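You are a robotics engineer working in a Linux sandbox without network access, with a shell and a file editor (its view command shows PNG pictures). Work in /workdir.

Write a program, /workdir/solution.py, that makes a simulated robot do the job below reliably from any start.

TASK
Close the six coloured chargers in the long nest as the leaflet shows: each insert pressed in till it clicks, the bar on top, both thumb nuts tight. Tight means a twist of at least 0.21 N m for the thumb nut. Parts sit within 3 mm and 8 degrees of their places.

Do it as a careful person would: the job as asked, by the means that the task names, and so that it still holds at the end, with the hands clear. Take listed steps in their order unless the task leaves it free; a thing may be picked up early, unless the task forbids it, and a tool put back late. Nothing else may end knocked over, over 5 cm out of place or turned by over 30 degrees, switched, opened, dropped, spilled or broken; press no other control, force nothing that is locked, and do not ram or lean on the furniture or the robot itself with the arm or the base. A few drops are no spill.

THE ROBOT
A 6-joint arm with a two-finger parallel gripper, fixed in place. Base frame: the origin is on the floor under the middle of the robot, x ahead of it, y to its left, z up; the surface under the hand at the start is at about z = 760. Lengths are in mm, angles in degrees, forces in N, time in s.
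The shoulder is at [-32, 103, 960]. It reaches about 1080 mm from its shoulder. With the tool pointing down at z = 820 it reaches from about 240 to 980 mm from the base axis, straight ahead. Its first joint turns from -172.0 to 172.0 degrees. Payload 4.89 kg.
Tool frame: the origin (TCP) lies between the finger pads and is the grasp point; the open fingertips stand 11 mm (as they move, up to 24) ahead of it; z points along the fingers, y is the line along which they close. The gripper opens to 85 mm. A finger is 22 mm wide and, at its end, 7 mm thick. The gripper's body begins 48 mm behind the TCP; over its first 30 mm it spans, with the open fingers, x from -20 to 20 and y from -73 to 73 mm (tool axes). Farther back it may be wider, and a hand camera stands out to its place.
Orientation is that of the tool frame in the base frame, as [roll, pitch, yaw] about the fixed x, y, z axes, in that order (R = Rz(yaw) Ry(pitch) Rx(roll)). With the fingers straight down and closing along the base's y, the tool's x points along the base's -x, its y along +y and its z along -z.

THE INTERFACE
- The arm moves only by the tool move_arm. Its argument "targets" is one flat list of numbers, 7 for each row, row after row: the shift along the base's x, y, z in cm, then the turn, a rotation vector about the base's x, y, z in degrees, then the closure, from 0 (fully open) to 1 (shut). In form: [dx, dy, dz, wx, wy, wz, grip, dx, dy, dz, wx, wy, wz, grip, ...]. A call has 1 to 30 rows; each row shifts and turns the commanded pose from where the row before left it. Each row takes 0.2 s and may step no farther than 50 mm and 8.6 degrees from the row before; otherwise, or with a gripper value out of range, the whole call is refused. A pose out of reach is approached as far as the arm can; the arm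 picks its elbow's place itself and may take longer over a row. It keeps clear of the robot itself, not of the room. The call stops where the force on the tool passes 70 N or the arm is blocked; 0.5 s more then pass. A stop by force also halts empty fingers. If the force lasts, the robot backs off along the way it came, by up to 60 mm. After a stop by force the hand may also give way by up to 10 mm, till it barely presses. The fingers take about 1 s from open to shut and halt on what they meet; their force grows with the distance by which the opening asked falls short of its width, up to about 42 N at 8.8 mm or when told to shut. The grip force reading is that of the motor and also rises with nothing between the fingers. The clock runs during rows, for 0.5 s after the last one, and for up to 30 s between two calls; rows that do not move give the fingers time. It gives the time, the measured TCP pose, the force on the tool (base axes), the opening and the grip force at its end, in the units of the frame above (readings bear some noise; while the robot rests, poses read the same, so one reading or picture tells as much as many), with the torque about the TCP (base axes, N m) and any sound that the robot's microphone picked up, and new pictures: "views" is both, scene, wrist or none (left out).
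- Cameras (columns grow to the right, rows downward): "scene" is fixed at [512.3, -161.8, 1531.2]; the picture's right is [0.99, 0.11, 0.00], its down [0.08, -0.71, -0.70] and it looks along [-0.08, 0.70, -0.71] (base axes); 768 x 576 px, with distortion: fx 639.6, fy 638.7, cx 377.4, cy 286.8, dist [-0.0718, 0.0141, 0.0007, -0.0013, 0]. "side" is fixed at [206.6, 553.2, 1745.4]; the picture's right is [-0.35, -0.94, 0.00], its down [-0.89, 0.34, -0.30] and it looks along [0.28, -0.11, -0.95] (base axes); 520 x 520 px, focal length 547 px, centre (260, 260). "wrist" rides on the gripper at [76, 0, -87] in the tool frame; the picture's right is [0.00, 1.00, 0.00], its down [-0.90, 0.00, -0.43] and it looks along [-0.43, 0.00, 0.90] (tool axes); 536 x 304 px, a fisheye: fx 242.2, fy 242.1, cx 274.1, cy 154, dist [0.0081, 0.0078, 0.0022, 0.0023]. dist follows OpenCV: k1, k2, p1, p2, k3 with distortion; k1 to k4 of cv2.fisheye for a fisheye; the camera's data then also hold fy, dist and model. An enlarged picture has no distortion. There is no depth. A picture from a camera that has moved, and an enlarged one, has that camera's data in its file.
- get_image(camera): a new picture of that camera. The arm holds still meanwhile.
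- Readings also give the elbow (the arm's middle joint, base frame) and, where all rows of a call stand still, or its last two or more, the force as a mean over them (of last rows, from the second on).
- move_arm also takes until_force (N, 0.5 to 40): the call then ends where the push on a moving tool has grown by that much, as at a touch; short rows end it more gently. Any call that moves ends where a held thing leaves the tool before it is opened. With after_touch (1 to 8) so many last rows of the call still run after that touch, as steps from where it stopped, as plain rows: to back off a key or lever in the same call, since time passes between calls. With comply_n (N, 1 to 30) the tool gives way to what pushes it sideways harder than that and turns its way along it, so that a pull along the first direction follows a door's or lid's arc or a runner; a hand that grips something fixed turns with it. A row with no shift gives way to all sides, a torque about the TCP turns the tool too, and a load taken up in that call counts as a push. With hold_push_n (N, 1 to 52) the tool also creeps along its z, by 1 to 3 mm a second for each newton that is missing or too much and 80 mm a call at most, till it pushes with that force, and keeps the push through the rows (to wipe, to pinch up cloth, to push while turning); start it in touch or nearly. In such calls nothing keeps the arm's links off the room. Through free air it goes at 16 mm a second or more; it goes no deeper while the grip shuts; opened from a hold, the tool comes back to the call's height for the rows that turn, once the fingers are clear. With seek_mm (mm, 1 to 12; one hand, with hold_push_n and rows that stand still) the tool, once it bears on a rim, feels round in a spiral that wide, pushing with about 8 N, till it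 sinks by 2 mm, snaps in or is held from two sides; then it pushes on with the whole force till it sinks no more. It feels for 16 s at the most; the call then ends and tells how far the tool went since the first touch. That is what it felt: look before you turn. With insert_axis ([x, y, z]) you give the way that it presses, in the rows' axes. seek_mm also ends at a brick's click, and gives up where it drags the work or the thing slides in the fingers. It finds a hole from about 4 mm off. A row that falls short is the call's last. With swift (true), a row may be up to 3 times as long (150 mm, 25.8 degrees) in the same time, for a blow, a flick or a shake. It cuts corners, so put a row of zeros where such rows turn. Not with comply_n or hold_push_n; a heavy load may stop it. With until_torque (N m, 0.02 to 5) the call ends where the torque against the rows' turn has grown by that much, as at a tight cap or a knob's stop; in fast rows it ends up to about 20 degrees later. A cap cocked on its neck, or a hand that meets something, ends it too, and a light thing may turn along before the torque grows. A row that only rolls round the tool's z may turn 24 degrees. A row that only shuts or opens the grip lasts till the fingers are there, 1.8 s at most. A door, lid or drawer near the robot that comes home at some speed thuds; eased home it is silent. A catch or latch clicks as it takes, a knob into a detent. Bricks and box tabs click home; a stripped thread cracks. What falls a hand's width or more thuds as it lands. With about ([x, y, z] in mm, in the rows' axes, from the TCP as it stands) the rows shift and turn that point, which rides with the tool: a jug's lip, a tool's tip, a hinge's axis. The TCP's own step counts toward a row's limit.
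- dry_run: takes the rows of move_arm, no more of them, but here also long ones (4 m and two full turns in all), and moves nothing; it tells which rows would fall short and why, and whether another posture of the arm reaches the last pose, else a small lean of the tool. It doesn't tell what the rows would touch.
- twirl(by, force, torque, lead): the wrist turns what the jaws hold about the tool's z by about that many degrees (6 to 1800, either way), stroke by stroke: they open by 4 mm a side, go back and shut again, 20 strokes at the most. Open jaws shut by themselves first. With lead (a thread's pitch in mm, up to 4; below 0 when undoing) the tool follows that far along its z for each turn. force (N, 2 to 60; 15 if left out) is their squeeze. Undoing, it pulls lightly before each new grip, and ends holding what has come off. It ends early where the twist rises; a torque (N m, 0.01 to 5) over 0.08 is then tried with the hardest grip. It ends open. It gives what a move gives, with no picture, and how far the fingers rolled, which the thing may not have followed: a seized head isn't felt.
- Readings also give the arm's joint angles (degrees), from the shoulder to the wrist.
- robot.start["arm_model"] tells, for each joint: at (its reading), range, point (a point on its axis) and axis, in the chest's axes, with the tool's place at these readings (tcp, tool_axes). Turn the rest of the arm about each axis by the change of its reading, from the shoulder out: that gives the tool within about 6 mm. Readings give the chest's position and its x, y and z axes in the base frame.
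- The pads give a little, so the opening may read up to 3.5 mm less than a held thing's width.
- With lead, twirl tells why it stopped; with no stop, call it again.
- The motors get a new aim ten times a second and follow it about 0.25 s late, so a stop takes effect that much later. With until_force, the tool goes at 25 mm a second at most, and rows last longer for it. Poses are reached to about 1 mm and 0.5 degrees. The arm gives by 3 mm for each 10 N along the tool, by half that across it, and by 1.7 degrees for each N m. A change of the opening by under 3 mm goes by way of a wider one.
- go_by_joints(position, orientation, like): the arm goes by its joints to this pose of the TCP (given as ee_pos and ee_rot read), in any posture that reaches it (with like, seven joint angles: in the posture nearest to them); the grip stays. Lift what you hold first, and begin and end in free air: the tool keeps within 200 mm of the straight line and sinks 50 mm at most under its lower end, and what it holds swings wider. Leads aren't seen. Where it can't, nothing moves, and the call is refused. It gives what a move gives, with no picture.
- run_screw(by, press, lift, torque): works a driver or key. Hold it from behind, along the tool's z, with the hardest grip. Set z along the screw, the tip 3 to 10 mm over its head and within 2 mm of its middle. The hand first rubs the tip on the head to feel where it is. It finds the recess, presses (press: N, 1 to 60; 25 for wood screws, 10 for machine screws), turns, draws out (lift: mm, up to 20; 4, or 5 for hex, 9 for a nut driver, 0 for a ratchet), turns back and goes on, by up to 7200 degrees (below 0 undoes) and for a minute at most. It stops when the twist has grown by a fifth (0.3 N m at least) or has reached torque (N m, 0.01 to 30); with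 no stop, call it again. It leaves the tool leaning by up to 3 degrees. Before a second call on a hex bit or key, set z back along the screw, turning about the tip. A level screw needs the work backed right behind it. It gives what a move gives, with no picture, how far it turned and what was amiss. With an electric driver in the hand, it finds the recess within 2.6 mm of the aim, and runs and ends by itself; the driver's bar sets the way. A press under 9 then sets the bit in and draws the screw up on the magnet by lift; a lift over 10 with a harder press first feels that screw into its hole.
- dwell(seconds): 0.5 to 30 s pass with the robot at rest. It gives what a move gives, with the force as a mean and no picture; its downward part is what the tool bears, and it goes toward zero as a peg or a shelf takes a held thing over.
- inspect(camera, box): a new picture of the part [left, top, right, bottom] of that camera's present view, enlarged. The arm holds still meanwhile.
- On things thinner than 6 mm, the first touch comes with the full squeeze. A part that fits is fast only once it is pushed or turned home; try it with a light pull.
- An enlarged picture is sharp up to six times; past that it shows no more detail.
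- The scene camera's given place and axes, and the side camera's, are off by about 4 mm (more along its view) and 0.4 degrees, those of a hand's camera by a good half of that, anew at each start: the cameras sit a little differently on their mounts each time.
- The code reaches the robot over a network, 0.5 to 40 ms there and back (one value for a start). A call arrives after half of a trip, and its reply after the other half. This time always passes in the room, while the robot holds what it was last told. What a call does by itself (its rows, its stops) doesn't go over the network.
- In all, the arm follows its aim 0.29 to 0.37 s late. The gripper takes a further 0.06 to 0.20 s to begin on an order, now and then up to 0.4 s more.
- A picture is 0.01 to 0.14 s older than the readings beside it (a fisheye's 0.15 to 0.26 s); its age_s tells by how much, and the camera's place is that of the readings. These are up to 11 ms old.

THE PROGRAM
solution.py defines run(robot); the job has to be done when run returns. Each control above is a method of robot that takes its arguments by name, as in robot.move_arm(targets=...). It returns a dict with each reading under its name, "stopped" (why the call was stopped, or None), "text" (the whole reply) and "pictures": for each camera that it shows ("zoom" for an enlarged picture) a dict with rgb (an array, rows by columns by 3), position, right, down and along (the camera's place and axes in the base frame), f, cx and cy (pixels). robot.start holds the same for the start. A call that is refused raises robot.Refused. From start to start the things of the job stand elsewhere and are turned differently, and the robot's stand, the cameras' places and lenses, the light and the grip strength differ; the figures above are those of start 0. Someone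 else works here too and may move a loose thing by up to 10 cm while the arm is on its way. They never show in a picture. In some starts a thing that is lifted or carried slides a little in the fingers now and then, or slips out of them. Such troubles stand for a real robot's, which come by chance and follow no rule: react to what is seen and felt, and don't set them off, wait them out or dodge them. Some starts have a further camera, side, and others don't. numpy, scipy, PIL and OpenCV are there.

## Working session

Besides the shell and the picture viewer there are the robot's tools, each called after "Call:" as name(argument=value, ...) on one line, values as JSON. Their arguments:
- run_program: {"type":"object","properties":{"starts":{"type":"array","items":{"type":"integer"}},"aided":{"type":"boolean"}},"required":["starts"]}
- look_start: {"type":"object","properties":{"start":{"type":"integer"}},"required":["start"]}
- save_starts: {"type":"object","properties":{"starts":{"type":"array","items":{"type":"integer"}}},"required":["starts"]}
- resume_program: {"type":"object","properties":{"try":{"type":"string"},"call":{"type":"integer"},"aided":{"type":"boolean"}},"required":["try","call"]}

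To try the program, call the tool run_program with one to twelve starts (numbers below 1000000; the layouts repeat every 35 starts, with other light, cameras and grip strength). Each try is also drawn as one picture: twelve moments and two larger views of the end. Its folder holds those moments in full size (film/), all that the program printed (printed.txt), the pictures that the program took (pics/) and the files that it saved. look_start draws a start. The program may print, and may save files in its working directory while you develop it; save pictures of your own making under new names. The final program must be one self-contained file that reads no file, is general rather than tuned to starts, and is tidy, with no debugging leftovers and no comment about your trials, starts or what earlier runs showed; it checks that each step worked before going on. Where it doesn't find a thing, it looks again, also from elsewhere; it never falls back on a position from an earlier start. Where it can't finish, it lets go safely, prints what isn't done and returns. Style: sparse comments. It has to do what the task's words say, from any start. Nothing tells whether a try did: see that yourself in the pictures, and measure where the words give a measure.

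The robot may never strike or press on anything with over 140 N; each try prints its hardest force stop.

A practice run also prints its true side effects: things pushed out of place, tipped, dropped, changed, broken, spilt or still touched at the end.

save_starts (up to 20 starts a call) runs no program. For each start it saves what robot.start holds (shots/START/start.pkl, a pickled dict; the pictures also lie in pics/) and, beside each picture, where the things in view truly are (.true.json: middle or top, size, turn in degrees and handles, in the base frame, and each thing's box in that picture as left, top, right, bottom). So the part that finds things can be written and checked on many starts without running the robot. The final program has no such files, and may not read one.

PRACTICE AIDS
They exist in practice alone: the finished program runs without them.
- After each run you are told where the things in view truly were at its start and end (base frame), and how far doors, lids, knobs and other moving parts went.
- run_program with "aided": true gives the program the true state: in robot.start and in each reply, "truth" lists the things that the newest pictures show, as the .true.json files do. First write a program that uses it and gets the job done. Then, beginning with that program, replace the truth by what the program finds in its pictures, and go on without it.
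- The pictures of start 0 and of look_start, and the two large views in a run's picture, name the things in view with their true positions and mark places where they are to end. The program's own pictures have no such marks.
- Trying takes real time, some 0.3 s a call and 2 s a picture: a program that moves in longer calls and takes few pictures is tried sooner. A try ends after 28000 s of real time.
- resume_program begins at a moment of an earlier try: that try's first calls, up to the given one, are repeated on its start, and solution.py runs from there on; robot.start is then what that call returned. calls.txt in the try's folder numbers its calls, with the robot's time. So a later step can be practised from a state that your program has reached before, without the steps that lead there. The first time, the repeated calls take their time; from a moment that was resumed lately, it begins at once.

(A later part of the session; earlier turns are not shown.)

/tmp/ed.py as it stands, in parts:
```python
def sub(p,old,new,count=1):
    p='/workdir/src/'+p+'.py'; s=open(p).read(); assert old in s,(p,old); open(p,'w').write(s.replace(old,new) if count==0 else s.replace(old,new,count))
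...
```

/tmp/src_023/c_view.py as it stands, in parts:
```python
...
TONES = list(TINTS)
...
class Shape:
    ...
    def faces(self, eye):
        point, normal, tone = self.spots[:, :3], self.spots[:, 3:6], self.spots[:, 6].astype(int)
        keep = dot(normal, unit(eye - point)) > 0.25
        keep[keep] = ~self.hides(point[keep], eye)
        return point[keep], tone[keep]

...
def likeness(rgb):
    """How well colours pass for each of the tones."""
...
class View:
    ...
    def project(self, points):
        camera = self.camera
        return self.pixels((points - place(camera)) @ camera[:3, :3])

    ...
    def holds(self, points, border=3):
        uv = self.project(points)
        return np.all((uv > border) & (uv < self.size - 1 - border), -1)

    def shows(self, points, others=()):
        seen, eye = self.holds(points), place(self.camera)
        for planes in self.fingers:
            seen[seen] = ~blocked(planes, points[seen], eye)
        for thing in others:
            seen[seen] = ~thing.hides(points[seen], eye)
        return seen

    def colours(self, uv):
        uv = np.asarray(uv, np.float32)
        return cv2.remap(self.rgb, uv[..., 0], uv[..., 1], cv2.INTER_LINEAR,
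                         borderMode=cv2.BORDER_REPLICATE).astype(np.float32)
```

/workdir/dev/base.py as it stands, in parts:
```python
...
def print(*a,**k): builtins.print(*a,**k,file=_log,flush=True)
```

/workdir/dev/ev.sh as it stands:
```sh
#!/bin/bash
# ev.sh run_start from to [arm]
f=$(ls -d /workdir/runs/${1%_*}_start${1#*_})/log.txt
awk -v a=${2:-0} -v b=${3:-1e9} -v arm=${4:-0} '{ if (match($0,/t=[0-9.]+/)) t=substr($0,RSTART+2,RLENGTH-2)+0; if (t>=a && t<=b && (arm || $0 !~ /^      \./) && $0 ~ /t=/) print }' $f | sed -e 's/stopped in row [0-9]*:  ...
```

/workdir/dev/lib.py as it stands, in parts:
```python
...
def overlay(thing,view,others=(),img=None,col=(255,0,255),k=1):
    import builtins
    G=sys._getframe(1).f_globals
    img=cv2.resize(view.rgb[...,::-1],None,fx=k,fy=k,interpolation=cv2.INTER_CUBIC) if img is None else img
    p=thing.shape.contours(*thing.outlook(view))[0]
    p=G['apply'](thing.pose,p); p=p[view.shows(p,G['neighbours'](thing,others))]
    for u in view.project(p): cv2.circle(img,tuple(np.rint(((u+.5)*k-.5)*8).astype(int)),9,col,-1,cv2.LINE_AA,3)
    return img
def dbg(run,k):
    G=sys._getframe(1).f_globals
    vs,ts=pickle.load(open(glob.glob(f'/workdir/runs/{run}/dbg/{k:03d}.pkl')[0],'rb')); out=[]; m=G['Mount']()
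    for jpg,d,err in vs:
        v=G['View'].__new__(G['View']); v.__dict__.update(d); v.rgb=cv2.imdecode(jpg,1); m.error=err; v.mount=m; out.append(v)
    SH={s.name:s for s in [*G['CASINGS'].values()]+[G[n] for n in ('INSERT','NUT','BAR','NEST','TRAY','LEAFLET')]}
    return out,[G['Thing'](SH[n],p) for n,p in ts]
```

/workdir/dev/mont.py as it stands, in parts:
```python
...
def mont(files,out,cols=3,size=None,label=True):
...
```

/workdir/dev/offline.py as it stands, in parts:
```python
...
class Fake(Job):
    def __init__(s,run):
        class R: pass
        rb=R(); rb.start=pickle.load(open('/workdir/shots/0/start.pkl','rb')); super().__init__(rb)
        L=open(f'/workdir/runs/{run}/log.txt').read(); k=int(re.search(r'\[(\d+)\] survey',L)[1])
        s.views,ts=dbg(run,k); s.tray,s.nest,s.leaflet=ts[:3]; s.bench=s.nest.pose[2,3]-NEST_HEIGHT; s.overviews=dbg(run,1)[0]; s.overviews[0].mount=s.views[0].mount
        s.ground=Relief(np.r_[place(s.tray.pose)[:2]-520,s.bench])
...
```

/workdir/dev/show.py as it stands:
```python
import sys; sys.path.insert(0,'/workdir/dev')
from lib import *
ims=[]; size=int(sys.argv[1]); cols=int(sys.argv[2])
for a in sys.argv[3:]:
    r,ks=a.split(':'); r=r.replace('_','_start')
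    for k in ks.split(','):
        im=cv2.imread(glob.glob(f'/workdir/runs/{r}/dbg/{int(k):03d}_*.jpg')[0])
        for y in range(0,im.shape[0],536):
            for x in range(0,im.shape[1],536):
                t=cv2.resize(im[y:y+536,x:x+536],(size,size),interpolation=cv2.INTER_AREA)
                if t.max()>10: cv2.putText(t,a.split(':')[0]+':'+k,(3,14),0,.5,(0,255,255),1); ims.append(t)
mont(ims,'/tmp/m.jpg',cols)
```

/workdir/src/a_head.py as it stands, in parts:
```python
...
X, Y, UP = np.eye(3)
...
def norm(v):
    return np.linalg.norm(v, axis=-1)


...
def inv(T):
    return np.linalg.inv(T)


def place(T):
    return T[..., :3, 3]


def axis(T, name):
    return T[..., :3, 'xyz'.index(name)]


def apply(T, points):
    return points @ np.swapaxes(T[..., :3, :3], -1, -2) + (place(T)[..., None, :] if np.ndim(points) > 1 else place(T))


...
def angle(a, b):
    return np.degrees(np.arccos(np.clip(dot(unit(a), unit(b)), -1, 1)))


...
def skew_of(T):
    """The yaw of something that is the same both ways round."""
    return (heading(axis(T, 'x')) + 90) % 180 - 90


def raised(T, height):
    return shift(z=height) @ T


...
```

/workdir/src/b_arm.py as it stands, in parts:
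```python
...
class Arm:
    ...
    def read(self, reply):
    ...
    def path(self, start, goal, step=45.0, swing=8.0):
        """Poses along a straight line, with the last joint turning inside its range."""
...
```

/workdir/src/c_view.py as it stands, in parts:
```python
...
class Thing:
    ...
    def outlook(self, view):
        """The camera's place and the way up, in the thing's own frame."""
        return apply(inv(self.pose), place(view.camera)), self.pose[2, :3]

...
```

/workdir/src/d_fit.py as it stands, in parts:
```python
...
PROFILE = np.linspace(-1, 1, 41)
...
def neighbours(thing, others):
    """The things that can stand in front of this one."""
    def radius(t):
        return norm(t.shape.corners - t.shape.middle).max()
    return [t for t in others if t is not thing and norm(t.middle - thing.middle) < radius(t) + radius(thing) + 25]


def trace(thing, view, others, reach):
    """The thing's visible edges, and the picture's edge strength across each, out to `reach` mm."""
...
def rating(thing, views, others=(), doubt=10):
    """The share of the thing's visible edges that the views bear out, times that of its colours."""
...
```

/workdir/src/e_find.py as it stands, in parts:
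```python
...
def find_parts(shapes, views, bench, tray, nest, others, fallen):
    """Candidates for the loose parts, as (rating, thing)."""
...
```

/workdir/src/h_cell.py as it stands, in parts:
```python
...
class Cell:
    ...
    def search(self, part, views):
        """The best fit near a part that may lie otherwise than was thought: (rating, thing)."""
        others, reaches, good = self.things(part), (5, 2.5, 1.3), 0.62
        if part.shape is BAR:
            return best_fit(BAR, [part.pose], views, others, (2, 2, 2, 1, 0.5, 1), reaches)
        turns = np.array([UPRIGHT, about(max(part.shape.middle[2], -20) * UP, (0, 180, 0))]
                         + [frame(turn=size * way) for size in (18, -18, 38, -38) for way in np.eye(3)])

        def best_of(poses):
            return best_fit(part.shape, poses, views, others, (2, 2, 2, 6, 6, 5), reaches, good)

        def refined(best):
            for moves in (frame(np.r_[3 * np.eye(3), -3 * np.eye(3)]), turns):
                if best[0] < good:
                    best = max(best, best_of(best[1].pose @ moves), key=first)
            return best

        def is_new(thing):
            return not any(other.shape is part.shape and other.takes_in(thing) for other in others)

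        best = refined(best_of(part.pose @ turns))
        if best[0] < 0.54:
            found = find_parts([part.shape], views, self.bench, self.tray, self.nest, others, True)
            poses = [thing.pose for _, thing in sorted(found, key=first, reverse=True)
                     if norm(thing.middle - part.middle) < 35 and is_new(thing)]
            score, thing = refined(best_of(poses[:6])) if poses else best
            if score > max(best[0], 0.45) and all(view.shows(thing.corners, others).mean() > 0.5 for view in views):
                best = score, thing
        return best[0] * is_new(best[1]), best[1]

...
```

```bash
cd /workdir; cat > /tmp/p2.py <<'E'
import sys; sys.path.insert(0,'/workdir/dev'); sys.argv=sys.argv[:1]
exec(open('/workdir/dev/offline.py').read().split("if __name__")[0])
def parts(thing, views, others=(), doubt=10):
    others = neighbours(thing, others)
    for view in views:
        scale = view.scale(thing.middle)
        traced = trace(thing, view, others, 2 * (0.25 + 0.9 / scale))
        print('edges',traced[2][:, np.abs(PROFILE) <= 0.5].max(1).mean(), len(traced[2]))
        points, tone = thing.shape.faces(*thing.outlook(view))
        points = apply(thing.pose, points)
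        seen = view.shows(points, others)
        c=view.colours(view.project(points[seen])[None])[0]
        alike = likeness(c)[np.arange(seen.sum()), tone[seen]]
        for t in set(tone[seen]): print(TONES[t], (tone[seen]==t).sum(), alike[tone[seen]==t].mean(), c[tone[seen]==t].mean(0))
v,ts=dbg('036_start46',34)
print([ (t.shape.name, place(inv(ts[0].pose)@t.pose), skew_of(inv(ts[0].pose)@t.pose)) for t in ts])
parts(ts[-1],v,ts)
im=overlay(ts[-1],v[0],ts,k=6); x,y=(v[0].project(ts[-1].middle)*6).astype(int)
cv2.imwrite('/tmp/m.jpg',im[y-300:y+300,x-400:x+300])
E
python3 /tmp/p2.py;  W=200 dev/ev.sh 036_46 0 260 | grep -e confirm -e 'casing 1' -B0 -A5 | sed -n 1,40p | cut -c1-150
```

```text
[('nest', array([0., 0., 0.]), np.float64(0.0)), ('yellow casing', array([-19.55,  -0.54,  24.  ]), np.float64(89.90113311455485)), ('red casing', array([-57.3 ,  -0.76,  24.  ]), np.float64(-89.94331143203348)), ('blue casing', array([-94.84,  -0.45,  24.  ]), np.float64(-89.88834781501319)), ('yellow casing', array([18.74, -0.95, 24.  ]), np.float64(-89.95329434427558)), ('blue casing', array([56.84, -0.71, 24.  ]), np.float64(-89.9674395015449)), ('red casing', array([95.07, -1.55, 24.  ]), np.float64(89.9560897676966)), ('insert', array([-94.81,  -0.57,  27.  ]), np.float64(-89.86756361058818))]
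edges 0.8166336144476923 64
pale 46 0.97577643 [208.09 208.59 213.89]
t=107 [007] confirm 0.94 [('ye
t=115 [008] study red casing 0.75 [520.42 511.06 792.73] 0.21 | truth red casing [ 0.42 0.06 -0.27] yaw 45.0 tilt 0
t=115 direct red casing 2 0 0.06 0.21 32.4
t=121 [009] last look 0.91 [ 0.19 -0.25 -0.49] | truth red casing [ 0.61 -0.11 -0.77] yaw 45.0 tilt 0
t=126 gripped [0.13 0.36 0.06] 20.5
t=130 [010] hold 0.61 [-0. -0. -0.] [ 0. -0. -0.] | truth red casing [ 0.42 -0.12 -1.67] yaw 27.0 tilt 0
--
t=145 [011] confirm 0.94 [('ye
t=153 [012] study blue casing 0.85 [552.77 478.09 792.55] 0.45 | truth blue casing [-0.23 0.09 -0.45] yaw 45.0 tilt 0
t=153 direct blue casing 1 0 0.13 0.45 32.4
t=158 [013] last look 0.88 [ 0.04 -0.02 0.01] | truth blue casing [-0.29 0.17 -0.44] yaw 45.0 tilt 0
t=163 gripped [ 0.33 -0.31 0.23] 20.3
t=167 [014] hold 0.57 [ 0. -0. -0.] [0. 0. 0.] | truth blue casing [ 0. 0.4 -0.73] yaw 27.0 tilt 0
t=176 lowered (0, 0) 3 -0.2 [0.42 0.08]
t=181 [015] confirm 0.91 [('ye
t=189 [016] study yellow casing 0.9 [585.25 445.6 792.54] 0.12 | truth yellow casing [ 0.25 -0.4 -0.46] yaw 45.0 tilt 0
t=189 direct yellow casing 4 0 0.04 0.12 32.4
t=194 [017] last look 0.81 [-0.09 0.02 -0.01] | truth yellow casing [ 0.16 -0.3 -0.48] yaw 45.0 tilt 0
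t=199 gripped [-0.11 0.4 0.07] 20.4
t=202 [018] hold 0.58 [ 0. 0. -0.] [-0. 0. -0.] | truth yellow casing [ 0.05 -0.23 -0.98] yaw 27.0 tilt 0
--
t=216 [019] confirm 0.89 [('ye
t=228 [020] study blue casing 0.79 [804.76 490.73 788.03] 0.92 | truth blue casing [-0.24 0.73 0.03] yaw 154.0 tilt 0
t=228 direct blue casing 5 0 0.28 0.92 32.4
t=233 [021] last look 0.75 [-0.16 -0.08 0.1 ] | truth blue casing [-0.47 0.11 0.13] yaw 154.0 tilt 0
t=237 gripped [-0.05 -0.63 -0.33] 20.3
t=244 [022] hold 0.45 [-0. -0. -0.] [-0. 0. 0.] | truth blue casing [ 0.3 0.71 -0.38] yaw 27.0 tilt 1
--
t=258 [023] confirm 0.89 [('ye
```

View /tmp/m.jpg

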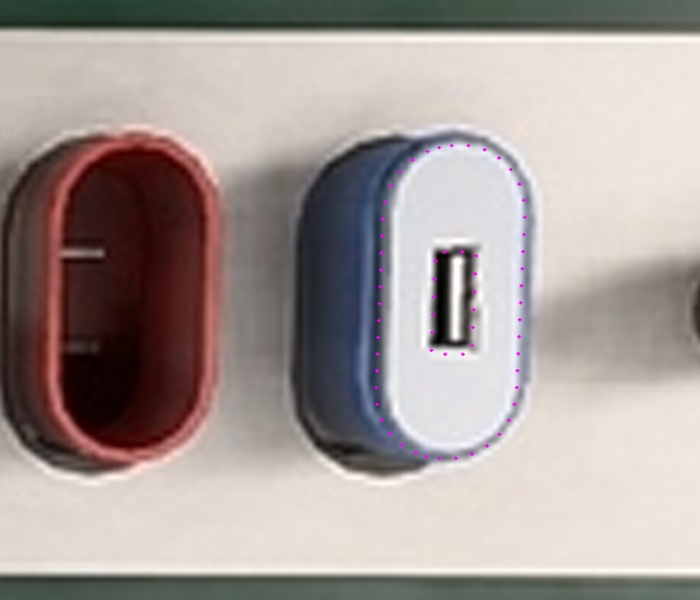

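```bash
cd /workdir; grep -a confirm runs/036_start46/log.txt | sed -e "s/array([^)]*)//g" | cut -c1-260 | head -7; cat >> /tmp/p2.py <<'E'
print('---')
v,ts=dbg('036_start46',28)
t=ts[3]; print(t.shape.name); parts(t,v,ts); parts(ts[2],v,ts)
im=overlay(t,v[0],ts,k=6); x,y=(v[0].project(t.middle)*6).astype(int)
cv2.imwrite('/tmp/m.jpg',im[y-300:y+300,x-400:x+300])
E
python3 /tmp/p2.py | sed -n '/---/,$p'
```

```text
t=107 cpu=62 [007] confirm 0.94 [('yellow casing 3', 0.71, )]
t=145 cpu=68 [011] confirm 0.94 [('yellow casing 3', 0.71, ), ('red casing 2', 0.73, )]
t=181 cpu=75 [015] confirm 0.91 [('yellow casing 3', 0.72, ), ('red casing 2', 0.69, ), ('blue casing 1', 0.4, )]
t=216 cpu=80 [019] confirm 0.89 [('yellow casing 3', 0.72, ), ('red casing 2', 0.69, ), ('blue casing 1', 0.4, ), ('yellow casing 4', 0.71, )]
t=258 cpu=86 [023] confirm 0.89 [('yellow casing 3', 0.71, ), ('red casing 2', 0.68, ), ('blue casing 1', 0.4, ), ('yellow casing 4', 0.74, ), ('blue casing 5', 0.72, )]
t=309 cpu=96 [028] confirm 0.9 [('yellow casing 3', 0.71, ), ('red casing 2', 0.67, ), ('blue casing 1', 0.39, ), ('yellow casing 4', 0.73, ), ('blue casing 5', 0.71, ), ('red casing 6', 0.68, )]
t=364 cpu=104 [034] confirm 0.89 [('yellow casing 3', 0.7, ), ('red casing 2', 0.69, ), ('blue casing 1', 0.39, ), ('yellow casing 4', 0.73, ), ('blue casing 5', 0.71, ), ('red casing 6', 0.72, ), ('insert 1', 0.25, )]
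---
blue casing
edges 0.6223027975602354 120
blue 74 0.67085284 [39.3  49.36 71.19]
edges 0.7018769316594131 96
red 39 1.0 [60.72 19.1  16.72]
```

View /tmp/m.jpg

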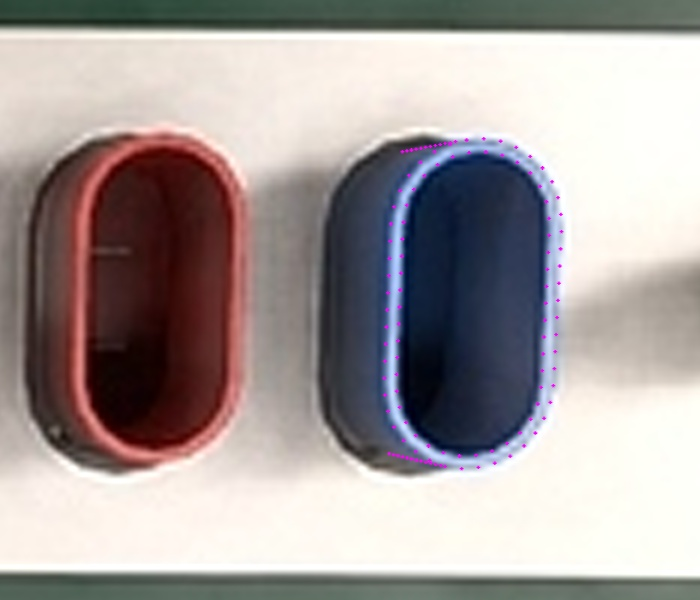

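```bash
cd /workdir; W=230 dev/ev.sh 036_54 | grep -n -e TROUBLE | head -3; W=230 dev/ev.sh 036_54 | awk '/direct bar/{p=1} p' | grep -v confirm | head -70
```

```text
130:t=950 TROUBLE stopped in row 7: the held thing left the tool; the commanded pose is now the measured one
133:t=991 TROUBLE no thumb nut was found that can be taken
137:t=1090 TROUBLE no thumb nut was found that can be taken
t=670 direct bar 0 3.81 0.2 38.0
t=674 [063] last look 0.94 [-0.32 -0.25 0.27] | truth clamp bar [-0.1 0.03 -1.61] yaw -45.0 tilt 0
t=678 gripped [-0.29 0.44 0.5 ] 26.0
t=683 [064] hold 0.64 [0. 0.06 0.05] [-0.03 0.01 0.09] | truth clamp bar [ 0.21 0.45 -1.16] yaw -41.0 tilt 1
t=688 lowered (0, 0) 3 -0.87 [ 0.73 -0.04]
t=702 [066] study thumb nut 0.64 [700.22 449. 792.69] 0.5 | truth thumb nut [ 0.22 1. -0.31] yaw -45.0 tilt 0
t=702 direct thumb nut 1 1 0.15 0.5 41.7
t=712 [067] last look 0.87 [-0. -0.01 0.03] | truth thumb nut [ 0.23 0.97 -0.28] yaw -45.0 tilt 0
t=717 gripped [ 0.3 -0.11 -0.25] 27.8
t=723 [068] hold 0.42 [0. 0. 0.] [ 0. -0. 0.] | truth thumb nut [-0.36 -0.58 -0.08] yaw 71.0 tilt 0
t=728 lowered (0, 0) 3 11.31 [0.02 0.3 ]
t=734 seek stopped in row 2: it sank and bears again, or is held from two sides; the commanded pose is now the measured one
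t=807 twirl -2.52 None 7
t=872 twirl -1.92 None 6
t=910 twirl 0.08 the twist at the wrist rose to the torque asked for 4
t=938 [070] study thumb nut 0.73 [479.84 669.26 792.32] 0.22 | truth thumb nut [ 0.84 0.26 -0.68] yaw -46.0 tilt 0
t=938 direct thumb nut 2 0 0.07 0.22 41.7
t=942 [071] last look 0.73 [-0.03 0.02 -0.03] | truth thumb nut [ 0.81 0.27 -0.71] yaw -46.0 tilt 0
t=947 gripped [-0.6 0.51 0.58] 30.0
t=950 TROUBLE stopped in row 7: the held thing left the tool; the commanded pose is now the measured one
t=969 [072] survey [('thumb nut', 0.41, ([-184., -34., -20.]))]
t=991 [073] study thumb nut 0.33 [464.96 688.94 775.99] 138.94 | truth thumb nut [ 4.96 -1.06 -16.01] yaw 83.0 tilt 112
t=991 TROUBLE no thumb nut was found that can be taken
t=1037 [074] survey [('thumb nut', 0.31, ([-183., -26., -13.]))]
t=1063 [075] study thumb nut 0.49 [463.88 689.25 769.57] 100.05 | truth thumb nut [ 3.88 -0.75 -22.43] yaw 83.0 tilt 112
t=1090 [076] look round
t=1090 TROUBLE no thumb nut was found that can be taken
t=1141 [077] survey [('thumb nut', 0.34, ([-186., -34., -13.]))]
t=1170 [078] study thumb nut 0.33 [462.17 683.92 773.55] 94.37 | truth thumb nut [ 2.17 -6.08 -18.45] yaw 83.0 tilt 112
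t=1170 TROUBLE no thumb nut was found that can be taken
t=1217 [079] survey [('thumb nut', 0.28, ([-182., -30., -20.]))]
t=1251 [080] study thumb nut 0.3 [464.53 691.78 773.47] 139.18 | truth thumb nut [ 4.53 1.78 -18.53] yaw 83.0 tilt 112
t=1251 TROUBLE no thumb nut was found that can be taken
t=1296 [081] survey [('thumb nut', 0.39, ([-182., -27., -13.]))]
t=1328 [082] study thumb nut 0.37 [458.08 690.13 771.38] 73.34 | truth thumb nut [ -1.92 0.13 -20.62] yaw 83.0 tilt 112
t=1328 TROUBLE no thumb nut was found that can be taken
t=1372 [083] survey [('thumb nut', 0.29, ([-180., -26., -13.]))]
t=1400 [084] study thumb nut 0.46 [464.18 686.14 778.64] 109.83 | truth thumb nut [ 4.18 -3.86 -13.36] yaw 83.0 tilt 112
t=1424 [085] look round
t=1424 park 1 80.59 202.86 23.79 55.03 [446.27 279.03 773.48]
t=1448 [086] last look 0.24 [-0. -0.03 -0.09] | truth thumb nut [ 4.17 -3.89 -13.44] yaw 83.0 tilt 112
t=1452 gripped [ 1. -0.78 5.33] 31.6
t=1465 TROUBLE there is no ground to set the part on
t=1515 [087] survey [('thumb nut', 0.36, ([ 104., -331., -13.]))]
t=1547 [088] study thumb nut 0.62 [449.97 279.63 773.45] 90.07 | truth thumb nut [-0.03 0.63 -0.55] yaw -51.0 tilt 90
t=1547 park 7 27.05 27.05 30.17 41.7 [542.49 215.5 775.81]
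t=1566 [089] last look 0.57 [ 0.01 -0.02 -0.08] | truth thumb nut [-0.04 0.63 -0.63] yaw -51.0 tilt 90
t=1571 gripped [1.03 0.66 0.1 ] 27.5
t=1594 [090] study thumb nut 0.7 [544.24 216.74 767.11] 0.29 | truth thumb nut [ 0.24 0.74 -0.89] yaw 17.0 tilt 0
t=1594 direct thumb nut 2 1 0.09 0.29 41.7
t=1598 [091] last look 0.71 [-0.06 -0. -0.09] | truth thumb nut [ 0.18 0.76 -0.99] yaw 17.0 tilt 0
t=1603 gripped [ 0.79 -0.46 -0.95] 29.9
t=1609 [092] hold 0.43 [0. 0. 0.] [-0. 0. -0.] | truth thumb nut [-0.12 -0.45 -0.89] yaw -113.0 tilt 0
t=1615 lowered (0, 0) 3 10.8 [1.05 0.18]
t=1621 seek stopped in row 2: it sank and bears again, or is held from two sides; the commanded pose is now the measured one
t=1697 twirl -2.32 None 7
t=1762 twirl -2.62 None 6
t=1800 twirl -1.02 the twist at the wrist rose to the torque asked for 4
t=1825 twirl 0.38 the twist at the wrist rose to the torque asked for 2
t=1851 twirl 0.28 the twist at the wrist rose to the torque asked for 2
```

```bash
cd /workdir; W=200 dev/ev.sh 036_41 | awk '/direct insert 1/{p=1} p' | head -24;  W=200 dev/ev.sh 036_41 | grep -B1 'direct insert 1'
```

```text
t=318 direct insert 1 0 4.01 0.32 28.0
t=327 [029] last look 0.73 [ 0.05 -0.05 -0.03] | truth ins [ 0.45 0.81 -1.02] yaw 45.0 tilt 0
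t=332 gripped [-1.28 0.4 0.13] 16.5
t=339 [030] hold 0.47 [-0.07 0.34 -0.05] [ 2.03 -1.57 -1.21] | truth ins [ 1.01 -0.87 -0.76] yaw -157.0 tilt 3
t=346 lowered (0, 0) 3 31.97 [ 2.07 -0.37]
t=347 [031] hold 0.41 [-0. -0. 0.] [-0. -0. 0.] | truth ins [ 1.18 -0.82 -0.53] yaw -158.0 tilt 4
t=354 lowered (0, 0) 3 32.37 [0.27 0.53]
t=355 [032] hold 0.33 [ 0. -0. 0.] [-0. -0. 0.] | truth ins [ 0.88 -0.82 -0.53] yaw -158.0 tilt 4
t=362 lowered (2, 0) 3 35.07 [-1.58 0.17]
t=363 [033] hold 0.52 [-0.38 0.33 0.94] [-4.17 -0.49 0.53] | truth ins [ 1.01 0.74 -1.71] yaw -158.0 tilt 4
t=370 lowered (-2, 0) 3 31.59 [ 0.7 -0.15]
t=371 [034] hold 0.53 [-0. -0. -0.] [0. 0. 0.] | truth ins [ 1.02 1.04 -1.61] yaw -157.0 tilt 0
t=378 lowered (4, 0) 3 34.99 [-0.04 0.24]
t=379 [035] hold 0.52 [ 0. -0. -0.] [-0. -0. 0.] | truth ins [ 0.58 0.57 -1.71] yaw -157.0 tilt 0
t=387 lowered (-4, 0) 3 31.39 [-0.17 0.34]
t=388 [036] hold 0.42 [ 0. 0. -0.] [-0. -0. 0.] | truth ins [ 0.62 1.14 -1.51] yaw -157.0 tilt 0
t=397 lowered (0, 1.5) 3 3.49 [ 1.13 -0.19]
t=404 pressed 15 -0.19 ['snap']
t=405 [037] square 0.87 -2.66 [-1.18 0.16 0. ] 20.72 | truth ins [-0.67 0.04 0.2 ] yaw -157.0 tilt 0
t=408 [038] confirm 0.89 [('ye
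t=420 [039] study insert 0.89 [703.13 351.37 788.13] 0.59 | truth ins [ 0.13 0.37 -0.87] yaw 45.0 tilt 0
t=420 direct insert 2 0 4.09 0.59 28.0
t=426 [040] last look 0.69 [-0.01 -0.12 0.03] | truth ins [ 0.12 0.32 -0.83] yaw 45.0 tilt 0
t=430 gripped [-0.21 0.62 0.44] 16.4
t=318 [028] study insert 0.83 [735.4 318.86 788. ] 0.32 | truth ins [ 0.4 0.86 -1. ] yaw 45.0 tilt 0
t=318 direct insert 1 0 4.01 0.32 28.0
```

```bash
cd /workdir; python3 dev/show.py 400 4 036_54:71,73,75,84,86; cp /tmp/m.jpg /tmp/m1.jpg;  python3 dev/show.py 400 4 036_41:30,31,32,33,34,35,36,37; W=200 dev/ev.sh 036_41 332 400 1 | grep '^ \.' | cut -c1-150
```

```text
 . t=332.7 [734.6, 319.3, 852.9] [179.8, -0.3, 45.1] err [-0.61 0.54 -0.36] F [0.2, -0.1, -1.6] w 16.5 
 . t=338.7 [600.0, 105.3, 893.5] [179.7, 0.0, -156.7] err [-1.11 0.94 -0.06] F [-0.6, 0.6, -1.0] w 16.5 
 . t=342.5 [601.5, 103.0, 893.7] [177.8, -1.6, -157.7] err [-0.41 -0.56 0.24] F [-0.4, -0.1, -0.5] w 16.5 
 . t=344.1 [601.9, 103.6, 884.7] [177.8, -1.6, -157.7] err [-0.01 0.04 0.24] F [-0.3, -1.2, 0.2] w 16.5 
 . t=345.6 [604.0, 103.2, 877.4] [177.8, -1.6, -157.7] err [ 2.1 -0.36 35.01] F [0.1, 0.6, 0.9] w 16.5 TOUCH
 . t=347.1 [602.6, 102.6, 892.7] [177.8, -1.6, -157.7] err [ 0.69 -0.96 -0.7 ] F [0.2, -0.6, 0.0] w 16.5 
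 . t=350.7 [602.6, 102.6, 892.6] [177.8, -1.6, -157.7] err [ 0.69 -0.96 -0.8 ] F [0.1, -0.2, -0.8] w 16.5 
 . t=352.4 [601.2, 102.8, 883.9] [177.8, -1.6, -157.7] err [-0.71 -0.76 -0.5 ] F [0.5, 0.2, -0.7] w 16.5 
 . t=353.9 [602.2, 104.1, 877.8] [177.8, -1.6, -157.7] err [ 0.22 0.57 35.38] F [-0.2, -0.2, 0.7] w 16.5 TOUCH
 . t=355.4 [601.3, 103.6, 892.7] [177.8, -1.6, -157.7] err [-0.59 0.06 -0.74] F [0.1, 0.1, -0.6] w 16.5 
 . t=358.7 [601.9, 104.2, 893.6] [177.8, -1.6, -157.7] err [-1.89 -0.14 0.16] F [-0.1, 0.1, -0.4] w 16.5 
 . t=360.4 [603.4, 103.8, 884.0] [177.8, -1.6, -157.7] err [-0.39 -0.54 -0.44] F [0.0, -0.3, -0.7] w 16.5 
 . t=361.6 [602.2, 104.5, 880.5] [177.8, -1.6, -157.7] err [-1.57 0.18 38.1 ] F [0.1, 0.0, -0.5] w 16.5 TOUCH
 . t=362.9 [602.6, 104.4, 892.4] [177.8, -1.6, -157.7] err [-1.17 0.08 -1. ] F [0.2, -1.0, -0.6] w 16.5 
 . t=366.7 [599.4, 103.6, 893.2] [-178.0, -2.0, -157.4] err [-0.07 -0.12 -1.2 ] F [-0.9, -0.8, -0.3] w 16.5 
 . t=368.3 [599.0, 103.1, 885.0] [-178.0, -1.9, -157.3] err [-0.47 -0.62 -0.4 ] F [0.5, 0.0, 0.1] w 16.5 
 . t=369.8 [600.2, 103.6, 878.0] [-178.0, -2.0, -157.3] err [ 0.75 -0.19 34.62] F [-0.5, 0.5, 1.9] w 16.5 TOUCH
 . t=371.3 [597.8, 103.4, 893.6] [-178.0, -2.0, -157.3] err [-1.66 -0.3 -0.78] F [0.4, -0.7, -0.6] w 16.5 
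 . t=375.3 [604.1, 105.4, 893.6] [-178.0, -2.0, -157.3] err [-0.96 -0.7 -0.78] F [-0.2, 0.5, -1.2] w 16.5 
 . t=377.0 [604.4, 106.4, 884.2] [-178.0, -2.0, -157.3] err [-0.66 0.3 -1.18] F [-0.2, 0.1, -0.2] w 16.5 
 . t=378.2 [605.0, 106.3, 881.4] [-178.0, -1.9, -157.3] err [-0.04 0.29 37.97] F [0.4, 0.3, -0.1] w 16.5 TOUCH
 . t=379.4 [604.3, 104.9, 893.5] [-178.0, -1.9, -157.3] err [-0.74 -1.11 -0.93] F [-0.5, 0.1, -0.2] w 16.5 
 . t=383.4 [597.1, 102.5, 894.5] [-178.0, -1.9, -157.3] err [-0.54 -0.51 0.07] F [0.2, -0.5, -0.3] w 16.5 
 . t=385.1 [597.4, 104.2, 886.5] [-178.0, -1.9, -157.3] err [-0.24 1.19 1.07] F [0.4, 0.1, 0.1] w 16.5 
 . t=386.6 [597.5, 103.3, 877.8] [-178.0, -2.0, -157.3] err [-0.13 0.35 34.37] F [0.0, 0.1, 1.0] w 16.5 TOUCH
 . t=388.0 [598.4, 103.5, 894.7] [-178.0, -2.0, -157.3] err [0.76 0.57 0.34] F [-0.3, 0.0, -0.3] w 16.5 
 . t=391.7 [601.1, 106.2, 894.8] [-178.0, -2.0, -157.3] err [0.36 0.27 0.44] F [-0.5, 0.5, -0.6] w 16.5 
 . t=393.3 [602.1, 106.5, 884.9] [-178.0, -2.0, -157.3] err [ 1.36 0.57 -0.46] F [0.0, 0.8, 0.4] w 16.5 
 . t=396.8 [601.9, 105.7, 849.9] [-178.0, -2.0, -157.3] err [ 1.12 -0.15 6.6 ] F [-0.5, -0.5, 0.3] w 16.5 TOUCH
 . t=398.0 [601.9, 105.7, 849.9] [-178.0, -2.0, -157.3] err [ 1.13 -0.2 -0.05] F [0.9, 0.5, 0.0] w 22.7 
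 . t=399.1 [600.1, 107.3, 887.8] [-178.0, -1.9, -157.3] err [-0.17 0.1 -2.15] F [-0.9, -0.2, -0.8] w 22.7 
```

View /tmp/m1.jpg

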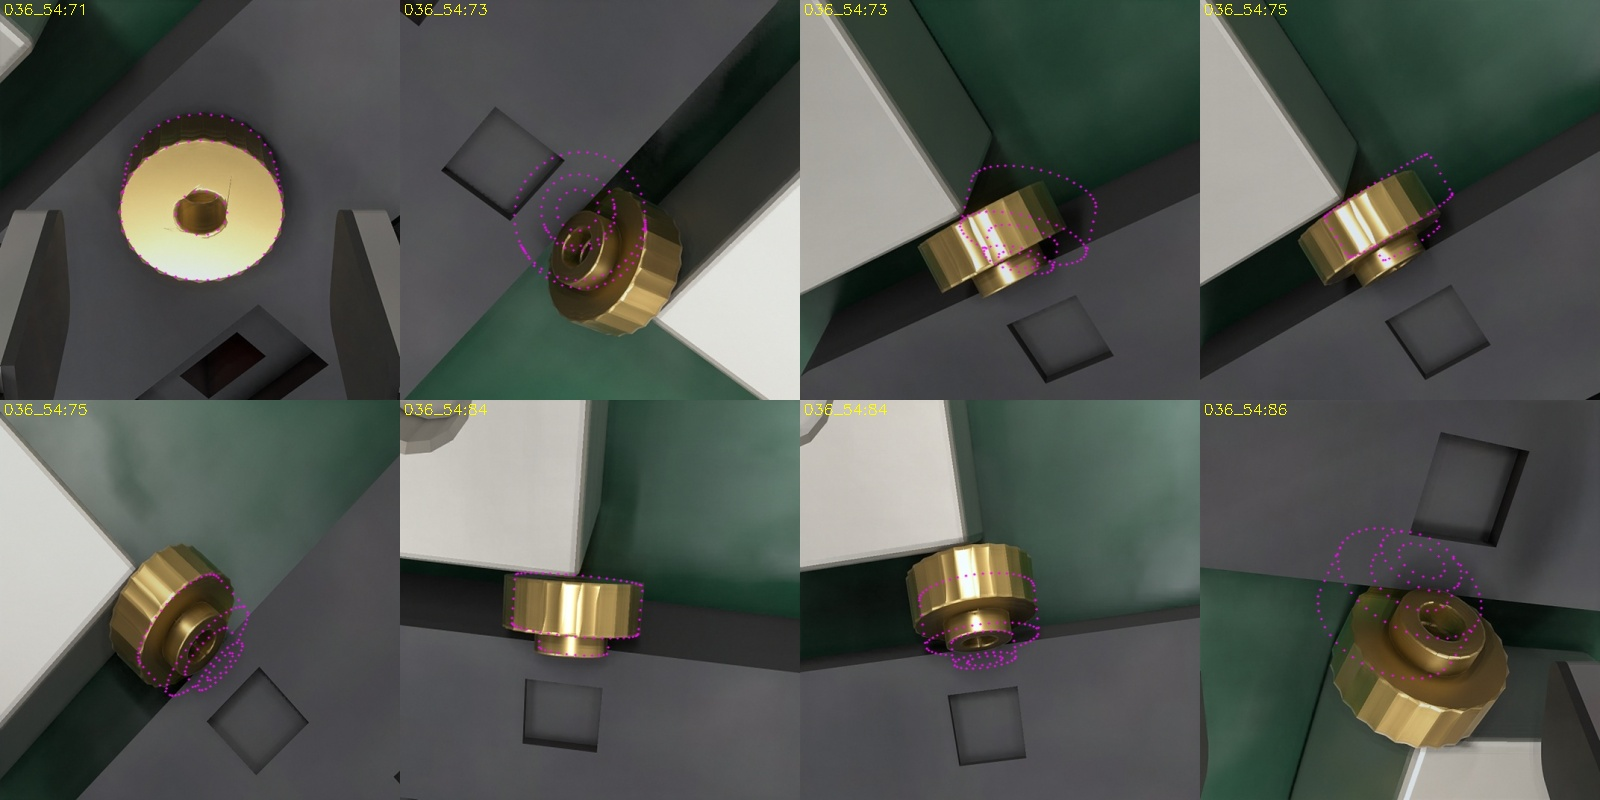

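View /tmp/m.jpg

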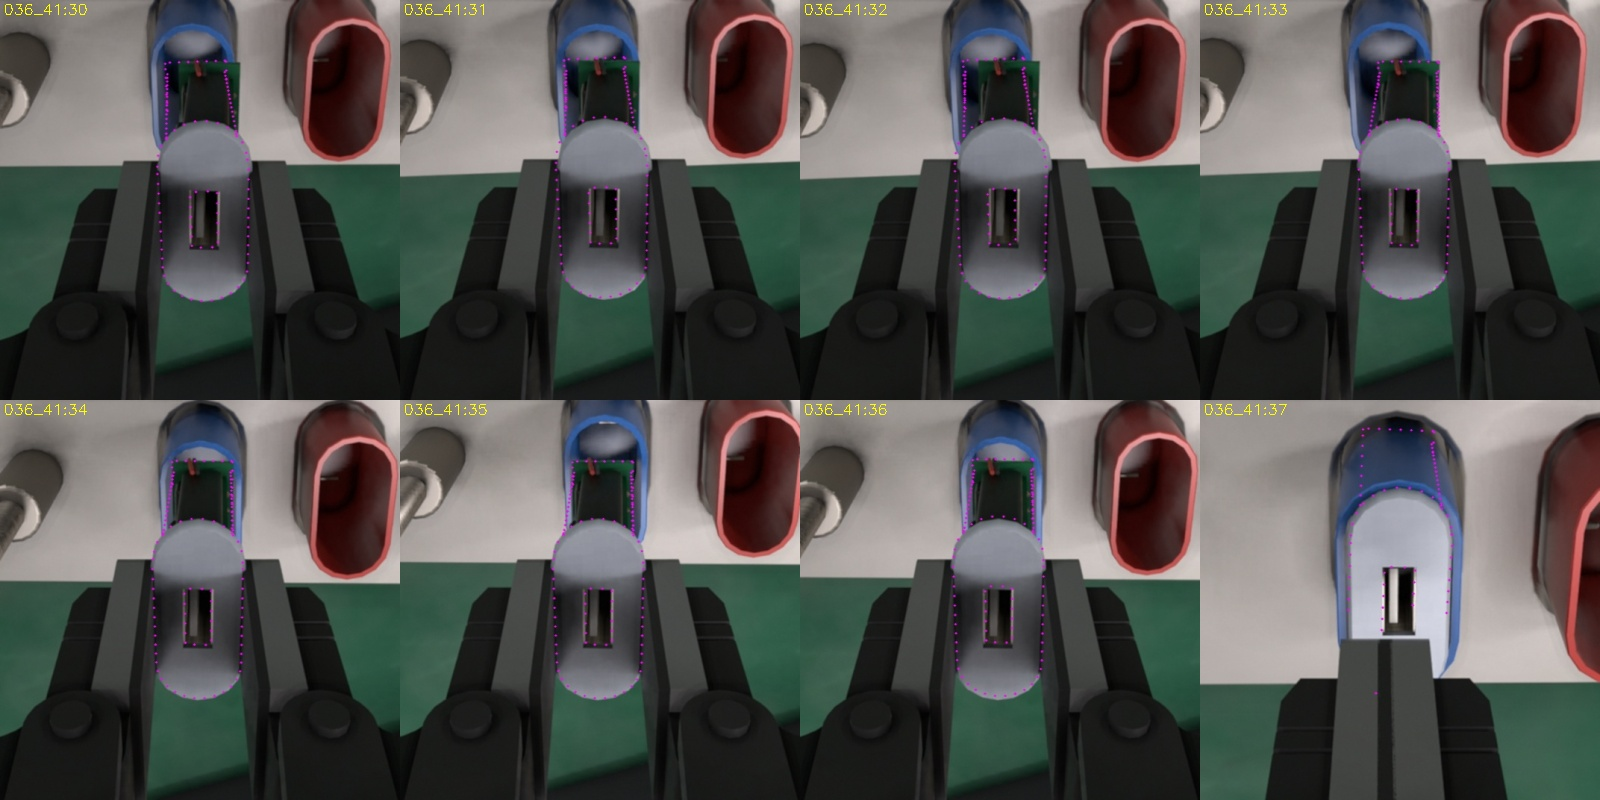

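```bash
cd /workdir; cat /tmp/n7.py; cat /tmp/hold3.py; cat /tmp/ed.py; cat dev/e16.py dev/e17.py
```

```text
import sys; sys.path.insert(0,'/workdir/dev'); A=sys.argv[1:]; sys.argv=sys.argv[:1]
exec(open('/workdir/dev/offline.py').read().split("if __name__")[0])
ims=[]
for a in A:
    r,ks=a.split(':'); r=r.replace('_','_start'); j=Fake(r); L=open(f'/workdir/runs/{r}/log.txt').read()
    for k in ks.split(','):
        m=re.search(r'\[%03d\] study ([a-z ]+) ([\d.]+).*truth ([a-z ]+) \[(.*)\] yaw (\S+) tilt (\d+)'%int(k),L)
        vs,ts=dbg(r,int(k)); true=ts[0].middle-np.array(m[4].split(),float); t0=time.time()
        s,t=j.search(ts[0],vs)
        print(r,k,m[1],'/',m[3],m[6],'old',m[2],'new %.2f'%(s),t.middle-true,round(angle(axis(t.pose,'z'),UP)),round(time.time()-t0,1),flush=True)
        ims+=[cv2.resize(overlay(t,v),(300,300)) for v in vs]
mont(ims,'/tmp/m.jpg',6)
import sys; A0=sys.argv[1:]; sys.argv=[sys.argv[0],'none']
src=open('/tmp/hold2.py').read().split("if A[0]=='show'")[0]; exec(src)
import collections
rows=collections.defaultdict(list); last=None
for c in cases:
    if last==(c[0],c[1]-1): last=(c[0],c[1]); continue
    last=(c[0],c[1])
    v,tool,seen,sides,prior,true=load(c); R=tool[:3,:3]
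    slide=inv(tool)@seen.pose@inv(prior.pose)@tool
    if c[3]>12: continue
    rows[c[2] if c[2][0]!='nut' else ('nut',0)].append([*(prior.middle-true)@R,*(seen.middle-true)@R,*turn_of(slide),*(apply(seen.pose,sides.contact)-apply(prior.pose,sides.contact))@R, c[6]])
for k,r in rows.items():
    r=np.array(r); print(k,len(r)); 
    for n,s in (('prior',slice(0,3)),('seen',slice(3,6)),('turn',slice(6,9)),('shift',slice(9,12))): print('  ',n,np.median(r[:,s],0).round(2),'sd',r[:,s].std(0).round(2),'max',np.abs(r[:,s]-np.median(r[:,s],0)).max(0).round(1))
    print('   true tilt',np.bincount(r[:,12].astype(int)))
for k in (('nut',0),):
    r=np.array(rows[k]); 
    for a,b in ((0,0),(1.2,1.5),(1.6,2),(2,2),(2.5,2.5),(3,3)):
        keep=(norm(r[:,9:12])<a)&(norm(r[:,6:9])<b); e=np.where(keep[:,None],r[:,0:2],r[:,3:5])
        print(k,a,b,'kept',keep.mean().round(2),'rms',np.sqrt((e**2).mean(0)).round(2),'>1.2:',(np.abs(e).max(1)>1.2).sum(),np.abs(e).max(0).round(1))

def sub(p,old,new,count=1):
    p='/workdir/src/'+p+'.py'; s=open(p).read(); assert old in s,(p,old); open(p,'w').write(s.replace(old,new) if count==0 else s.replace(old,new,count))
def between(p,a,b,new):
    p='/workdir/src/'+p+'.py'; s=open(p).read(); i=s.index(a); j=s.index(b,i) if b else len(s); open(p,'w').write(s[:i]+new+s[j:])
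SEED, RATE = 1, {'bar': 0.4, 'thumb nut': 0.35, 'insert': 0.22}
_init, _travel, _send = Job.__init__, Job.travel, Arm.send
def init(job, robot):
    _init(job, robot); job.rng = np.random.default_rng([SEED, int(abs(robot.start['ee_pos'][1]) * 10)]); job.arm.drop = None; job.dropped = {}
def travel(job, goal, rest=0):
    if job.held and job.dropped.get(job.held.shape.name, 0) < 2 and job.rng.random() < RATE.get(job.held.shape.name, 0.2):
        job.arm.drop = job.rng.uniform(0.2, 0.85); name = job.held.shape.name; job.dropped[name] = job.dropped.get(name, 0) + 1
        note('DROP', name, job.arm.drop)
    return _travel(job, goal, rest)
def send(arm, poses, **options):
    if getattr(arm, 'drop', None):
        k, arm.drop = max(2, int(arm.drop * len(poses))), None
        _send(arm, poses[:k]); arm.grip(arm.opening + 8); arm.grip(0); arm.reset_aim()
        return 'the held thing left the tool (test)'
    return _send(arm, poses, **options)
Job.__init__, Job.travel, Arm.send = init, travel, send
_put = Job.put
def put(job, grasp, seat, target):
    if seat.shape is INSERT:
        twist = [0, 7, -7, 10, -10, 4][len(job.fitted) - 6]; note('TWIST', twist); target = target @ rot('z', twist)
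    return _put(job, grasp, seat, target)
Job.put = put
```

```bash
cd /workdir; cat > /tmp/q1.py <<'E'
exec(open('/tmp/ed.py').read())
sub('h_cell',"""        best = refined(best_of(part.pose @ turns))
        if best[0] < 0.54:
""","""        best = refined(best_of(part.pose @ turns))
        if best[0] < 0.54:
            propped = [raised(pose, lift) for lift in (7, 14, 21, 28) for pose in [best[1].pose, *part.pose @ turns[:8]]]
            best = max(best, refined(best_of(propped)), key=first)
        if best[0] < 0.54:
""")
E
python3 /tmp/q1.py; cat > /tmp/n8.py <<'E'
import sys; sys.path.insert(0,'/workdir/dev'); A=sys.argv[1:]; sys.argv=sys.argv[:1]
exec(open('/workdir/dev/offline.py').read().split("if __name__")[0])
ims=[]
for a in A:
    r,ks=a.split(':'); r=r.replace('_','_start'); j=Fake(r); L=open(f'/workdir/runs/{r}/log.txt').read()
    for k in ks.split(','):
        m=re.search(r'\[%03d\] study ([a-z ]+) ([\d.]+).*truth ([a-z ]+) \[(.*)\] yaw (\S+) tilt (\d+)'%int(k),L)
        vs,ts=dbg(r,int(k)); true=ts[0].middle-np.array(m[4].split(),float); t0=time.time()
        ks_=max(int(x) for x in re.findall(r'\[(\d+)\] survey',L) if int(x)<int(k))
        sv,st=dbg(r,ks_); j.tray,j.nest,j.leaflet=st[:3]
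        cands=[t for s,t in find_parts([ts[0].shape],[v for v in sv if v.holds(ts[0].middle)],j.bench,j.tray,j.nest,st[:3],True) if norm(t.middle-ts[0].middle)<30 and s>0.25]
        p=max(cands,key=lambda t:rating(t,sv,st[:3])) if cands else ts[0]; t0=time.time()
        s,t=j.search(p,vs)
        print(r,k,m[1],'/',m[3],m[6],'from',(p.middle-true).round(),round(angle(axis(p.pose,'z'),UP)),'old',m[2],'new %.2f'%(s),t.middle-true,round(angle(axis(t.pose,'z'),UP)),round(time.time()-t0,1),flush=True)
        ims+=[cv2.resize(overlay(t,v),(300,300)) for v in vs]
mont(ims,'/tmp/m.jpg',6)
E
python3 /tmp/n8.py 036_54:73,75,78,80,82,84
```

```text
036_start54 73 thumb nut / thumb nut 112 from [ -8.  -1. -18.] 91 old 0.33 new 0.35 [-4.59  0.51 -8.44] 63 3.7
036_start54 75 thumb nut / thumb nut 112 from [ -3.   1. -17.] 90 old 0.49 new 0.46 [ -2.08  -7.02 -21.87] 98 3.5
036_start54 78 thumb nut / thumb nut 112 from [ -2.   0. -17.] 90 old 0.33 new 0.34 [-4.78  0.28  3.04] 120 3.8
036_start54 80 thumb nut / thumb nut 112 from [ -6.  -4. -17.] 90 old 0.3 new 0.36 [ -1.73  -4.36 -15.09] 93 4.3
036_start54 82 thumb nut / thumb nut 112 from [  5.   5. -18.] 91 old 0.37 new 0.37 [-1.51  2.98 -0.18] 132 3.9
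036_start54 84 thumb nut / thumb nut 112 from [  2.   7. -18.] 91 old 0.46 new 0.34 [  4.37   1.24 -16.98] 93 3.4
```

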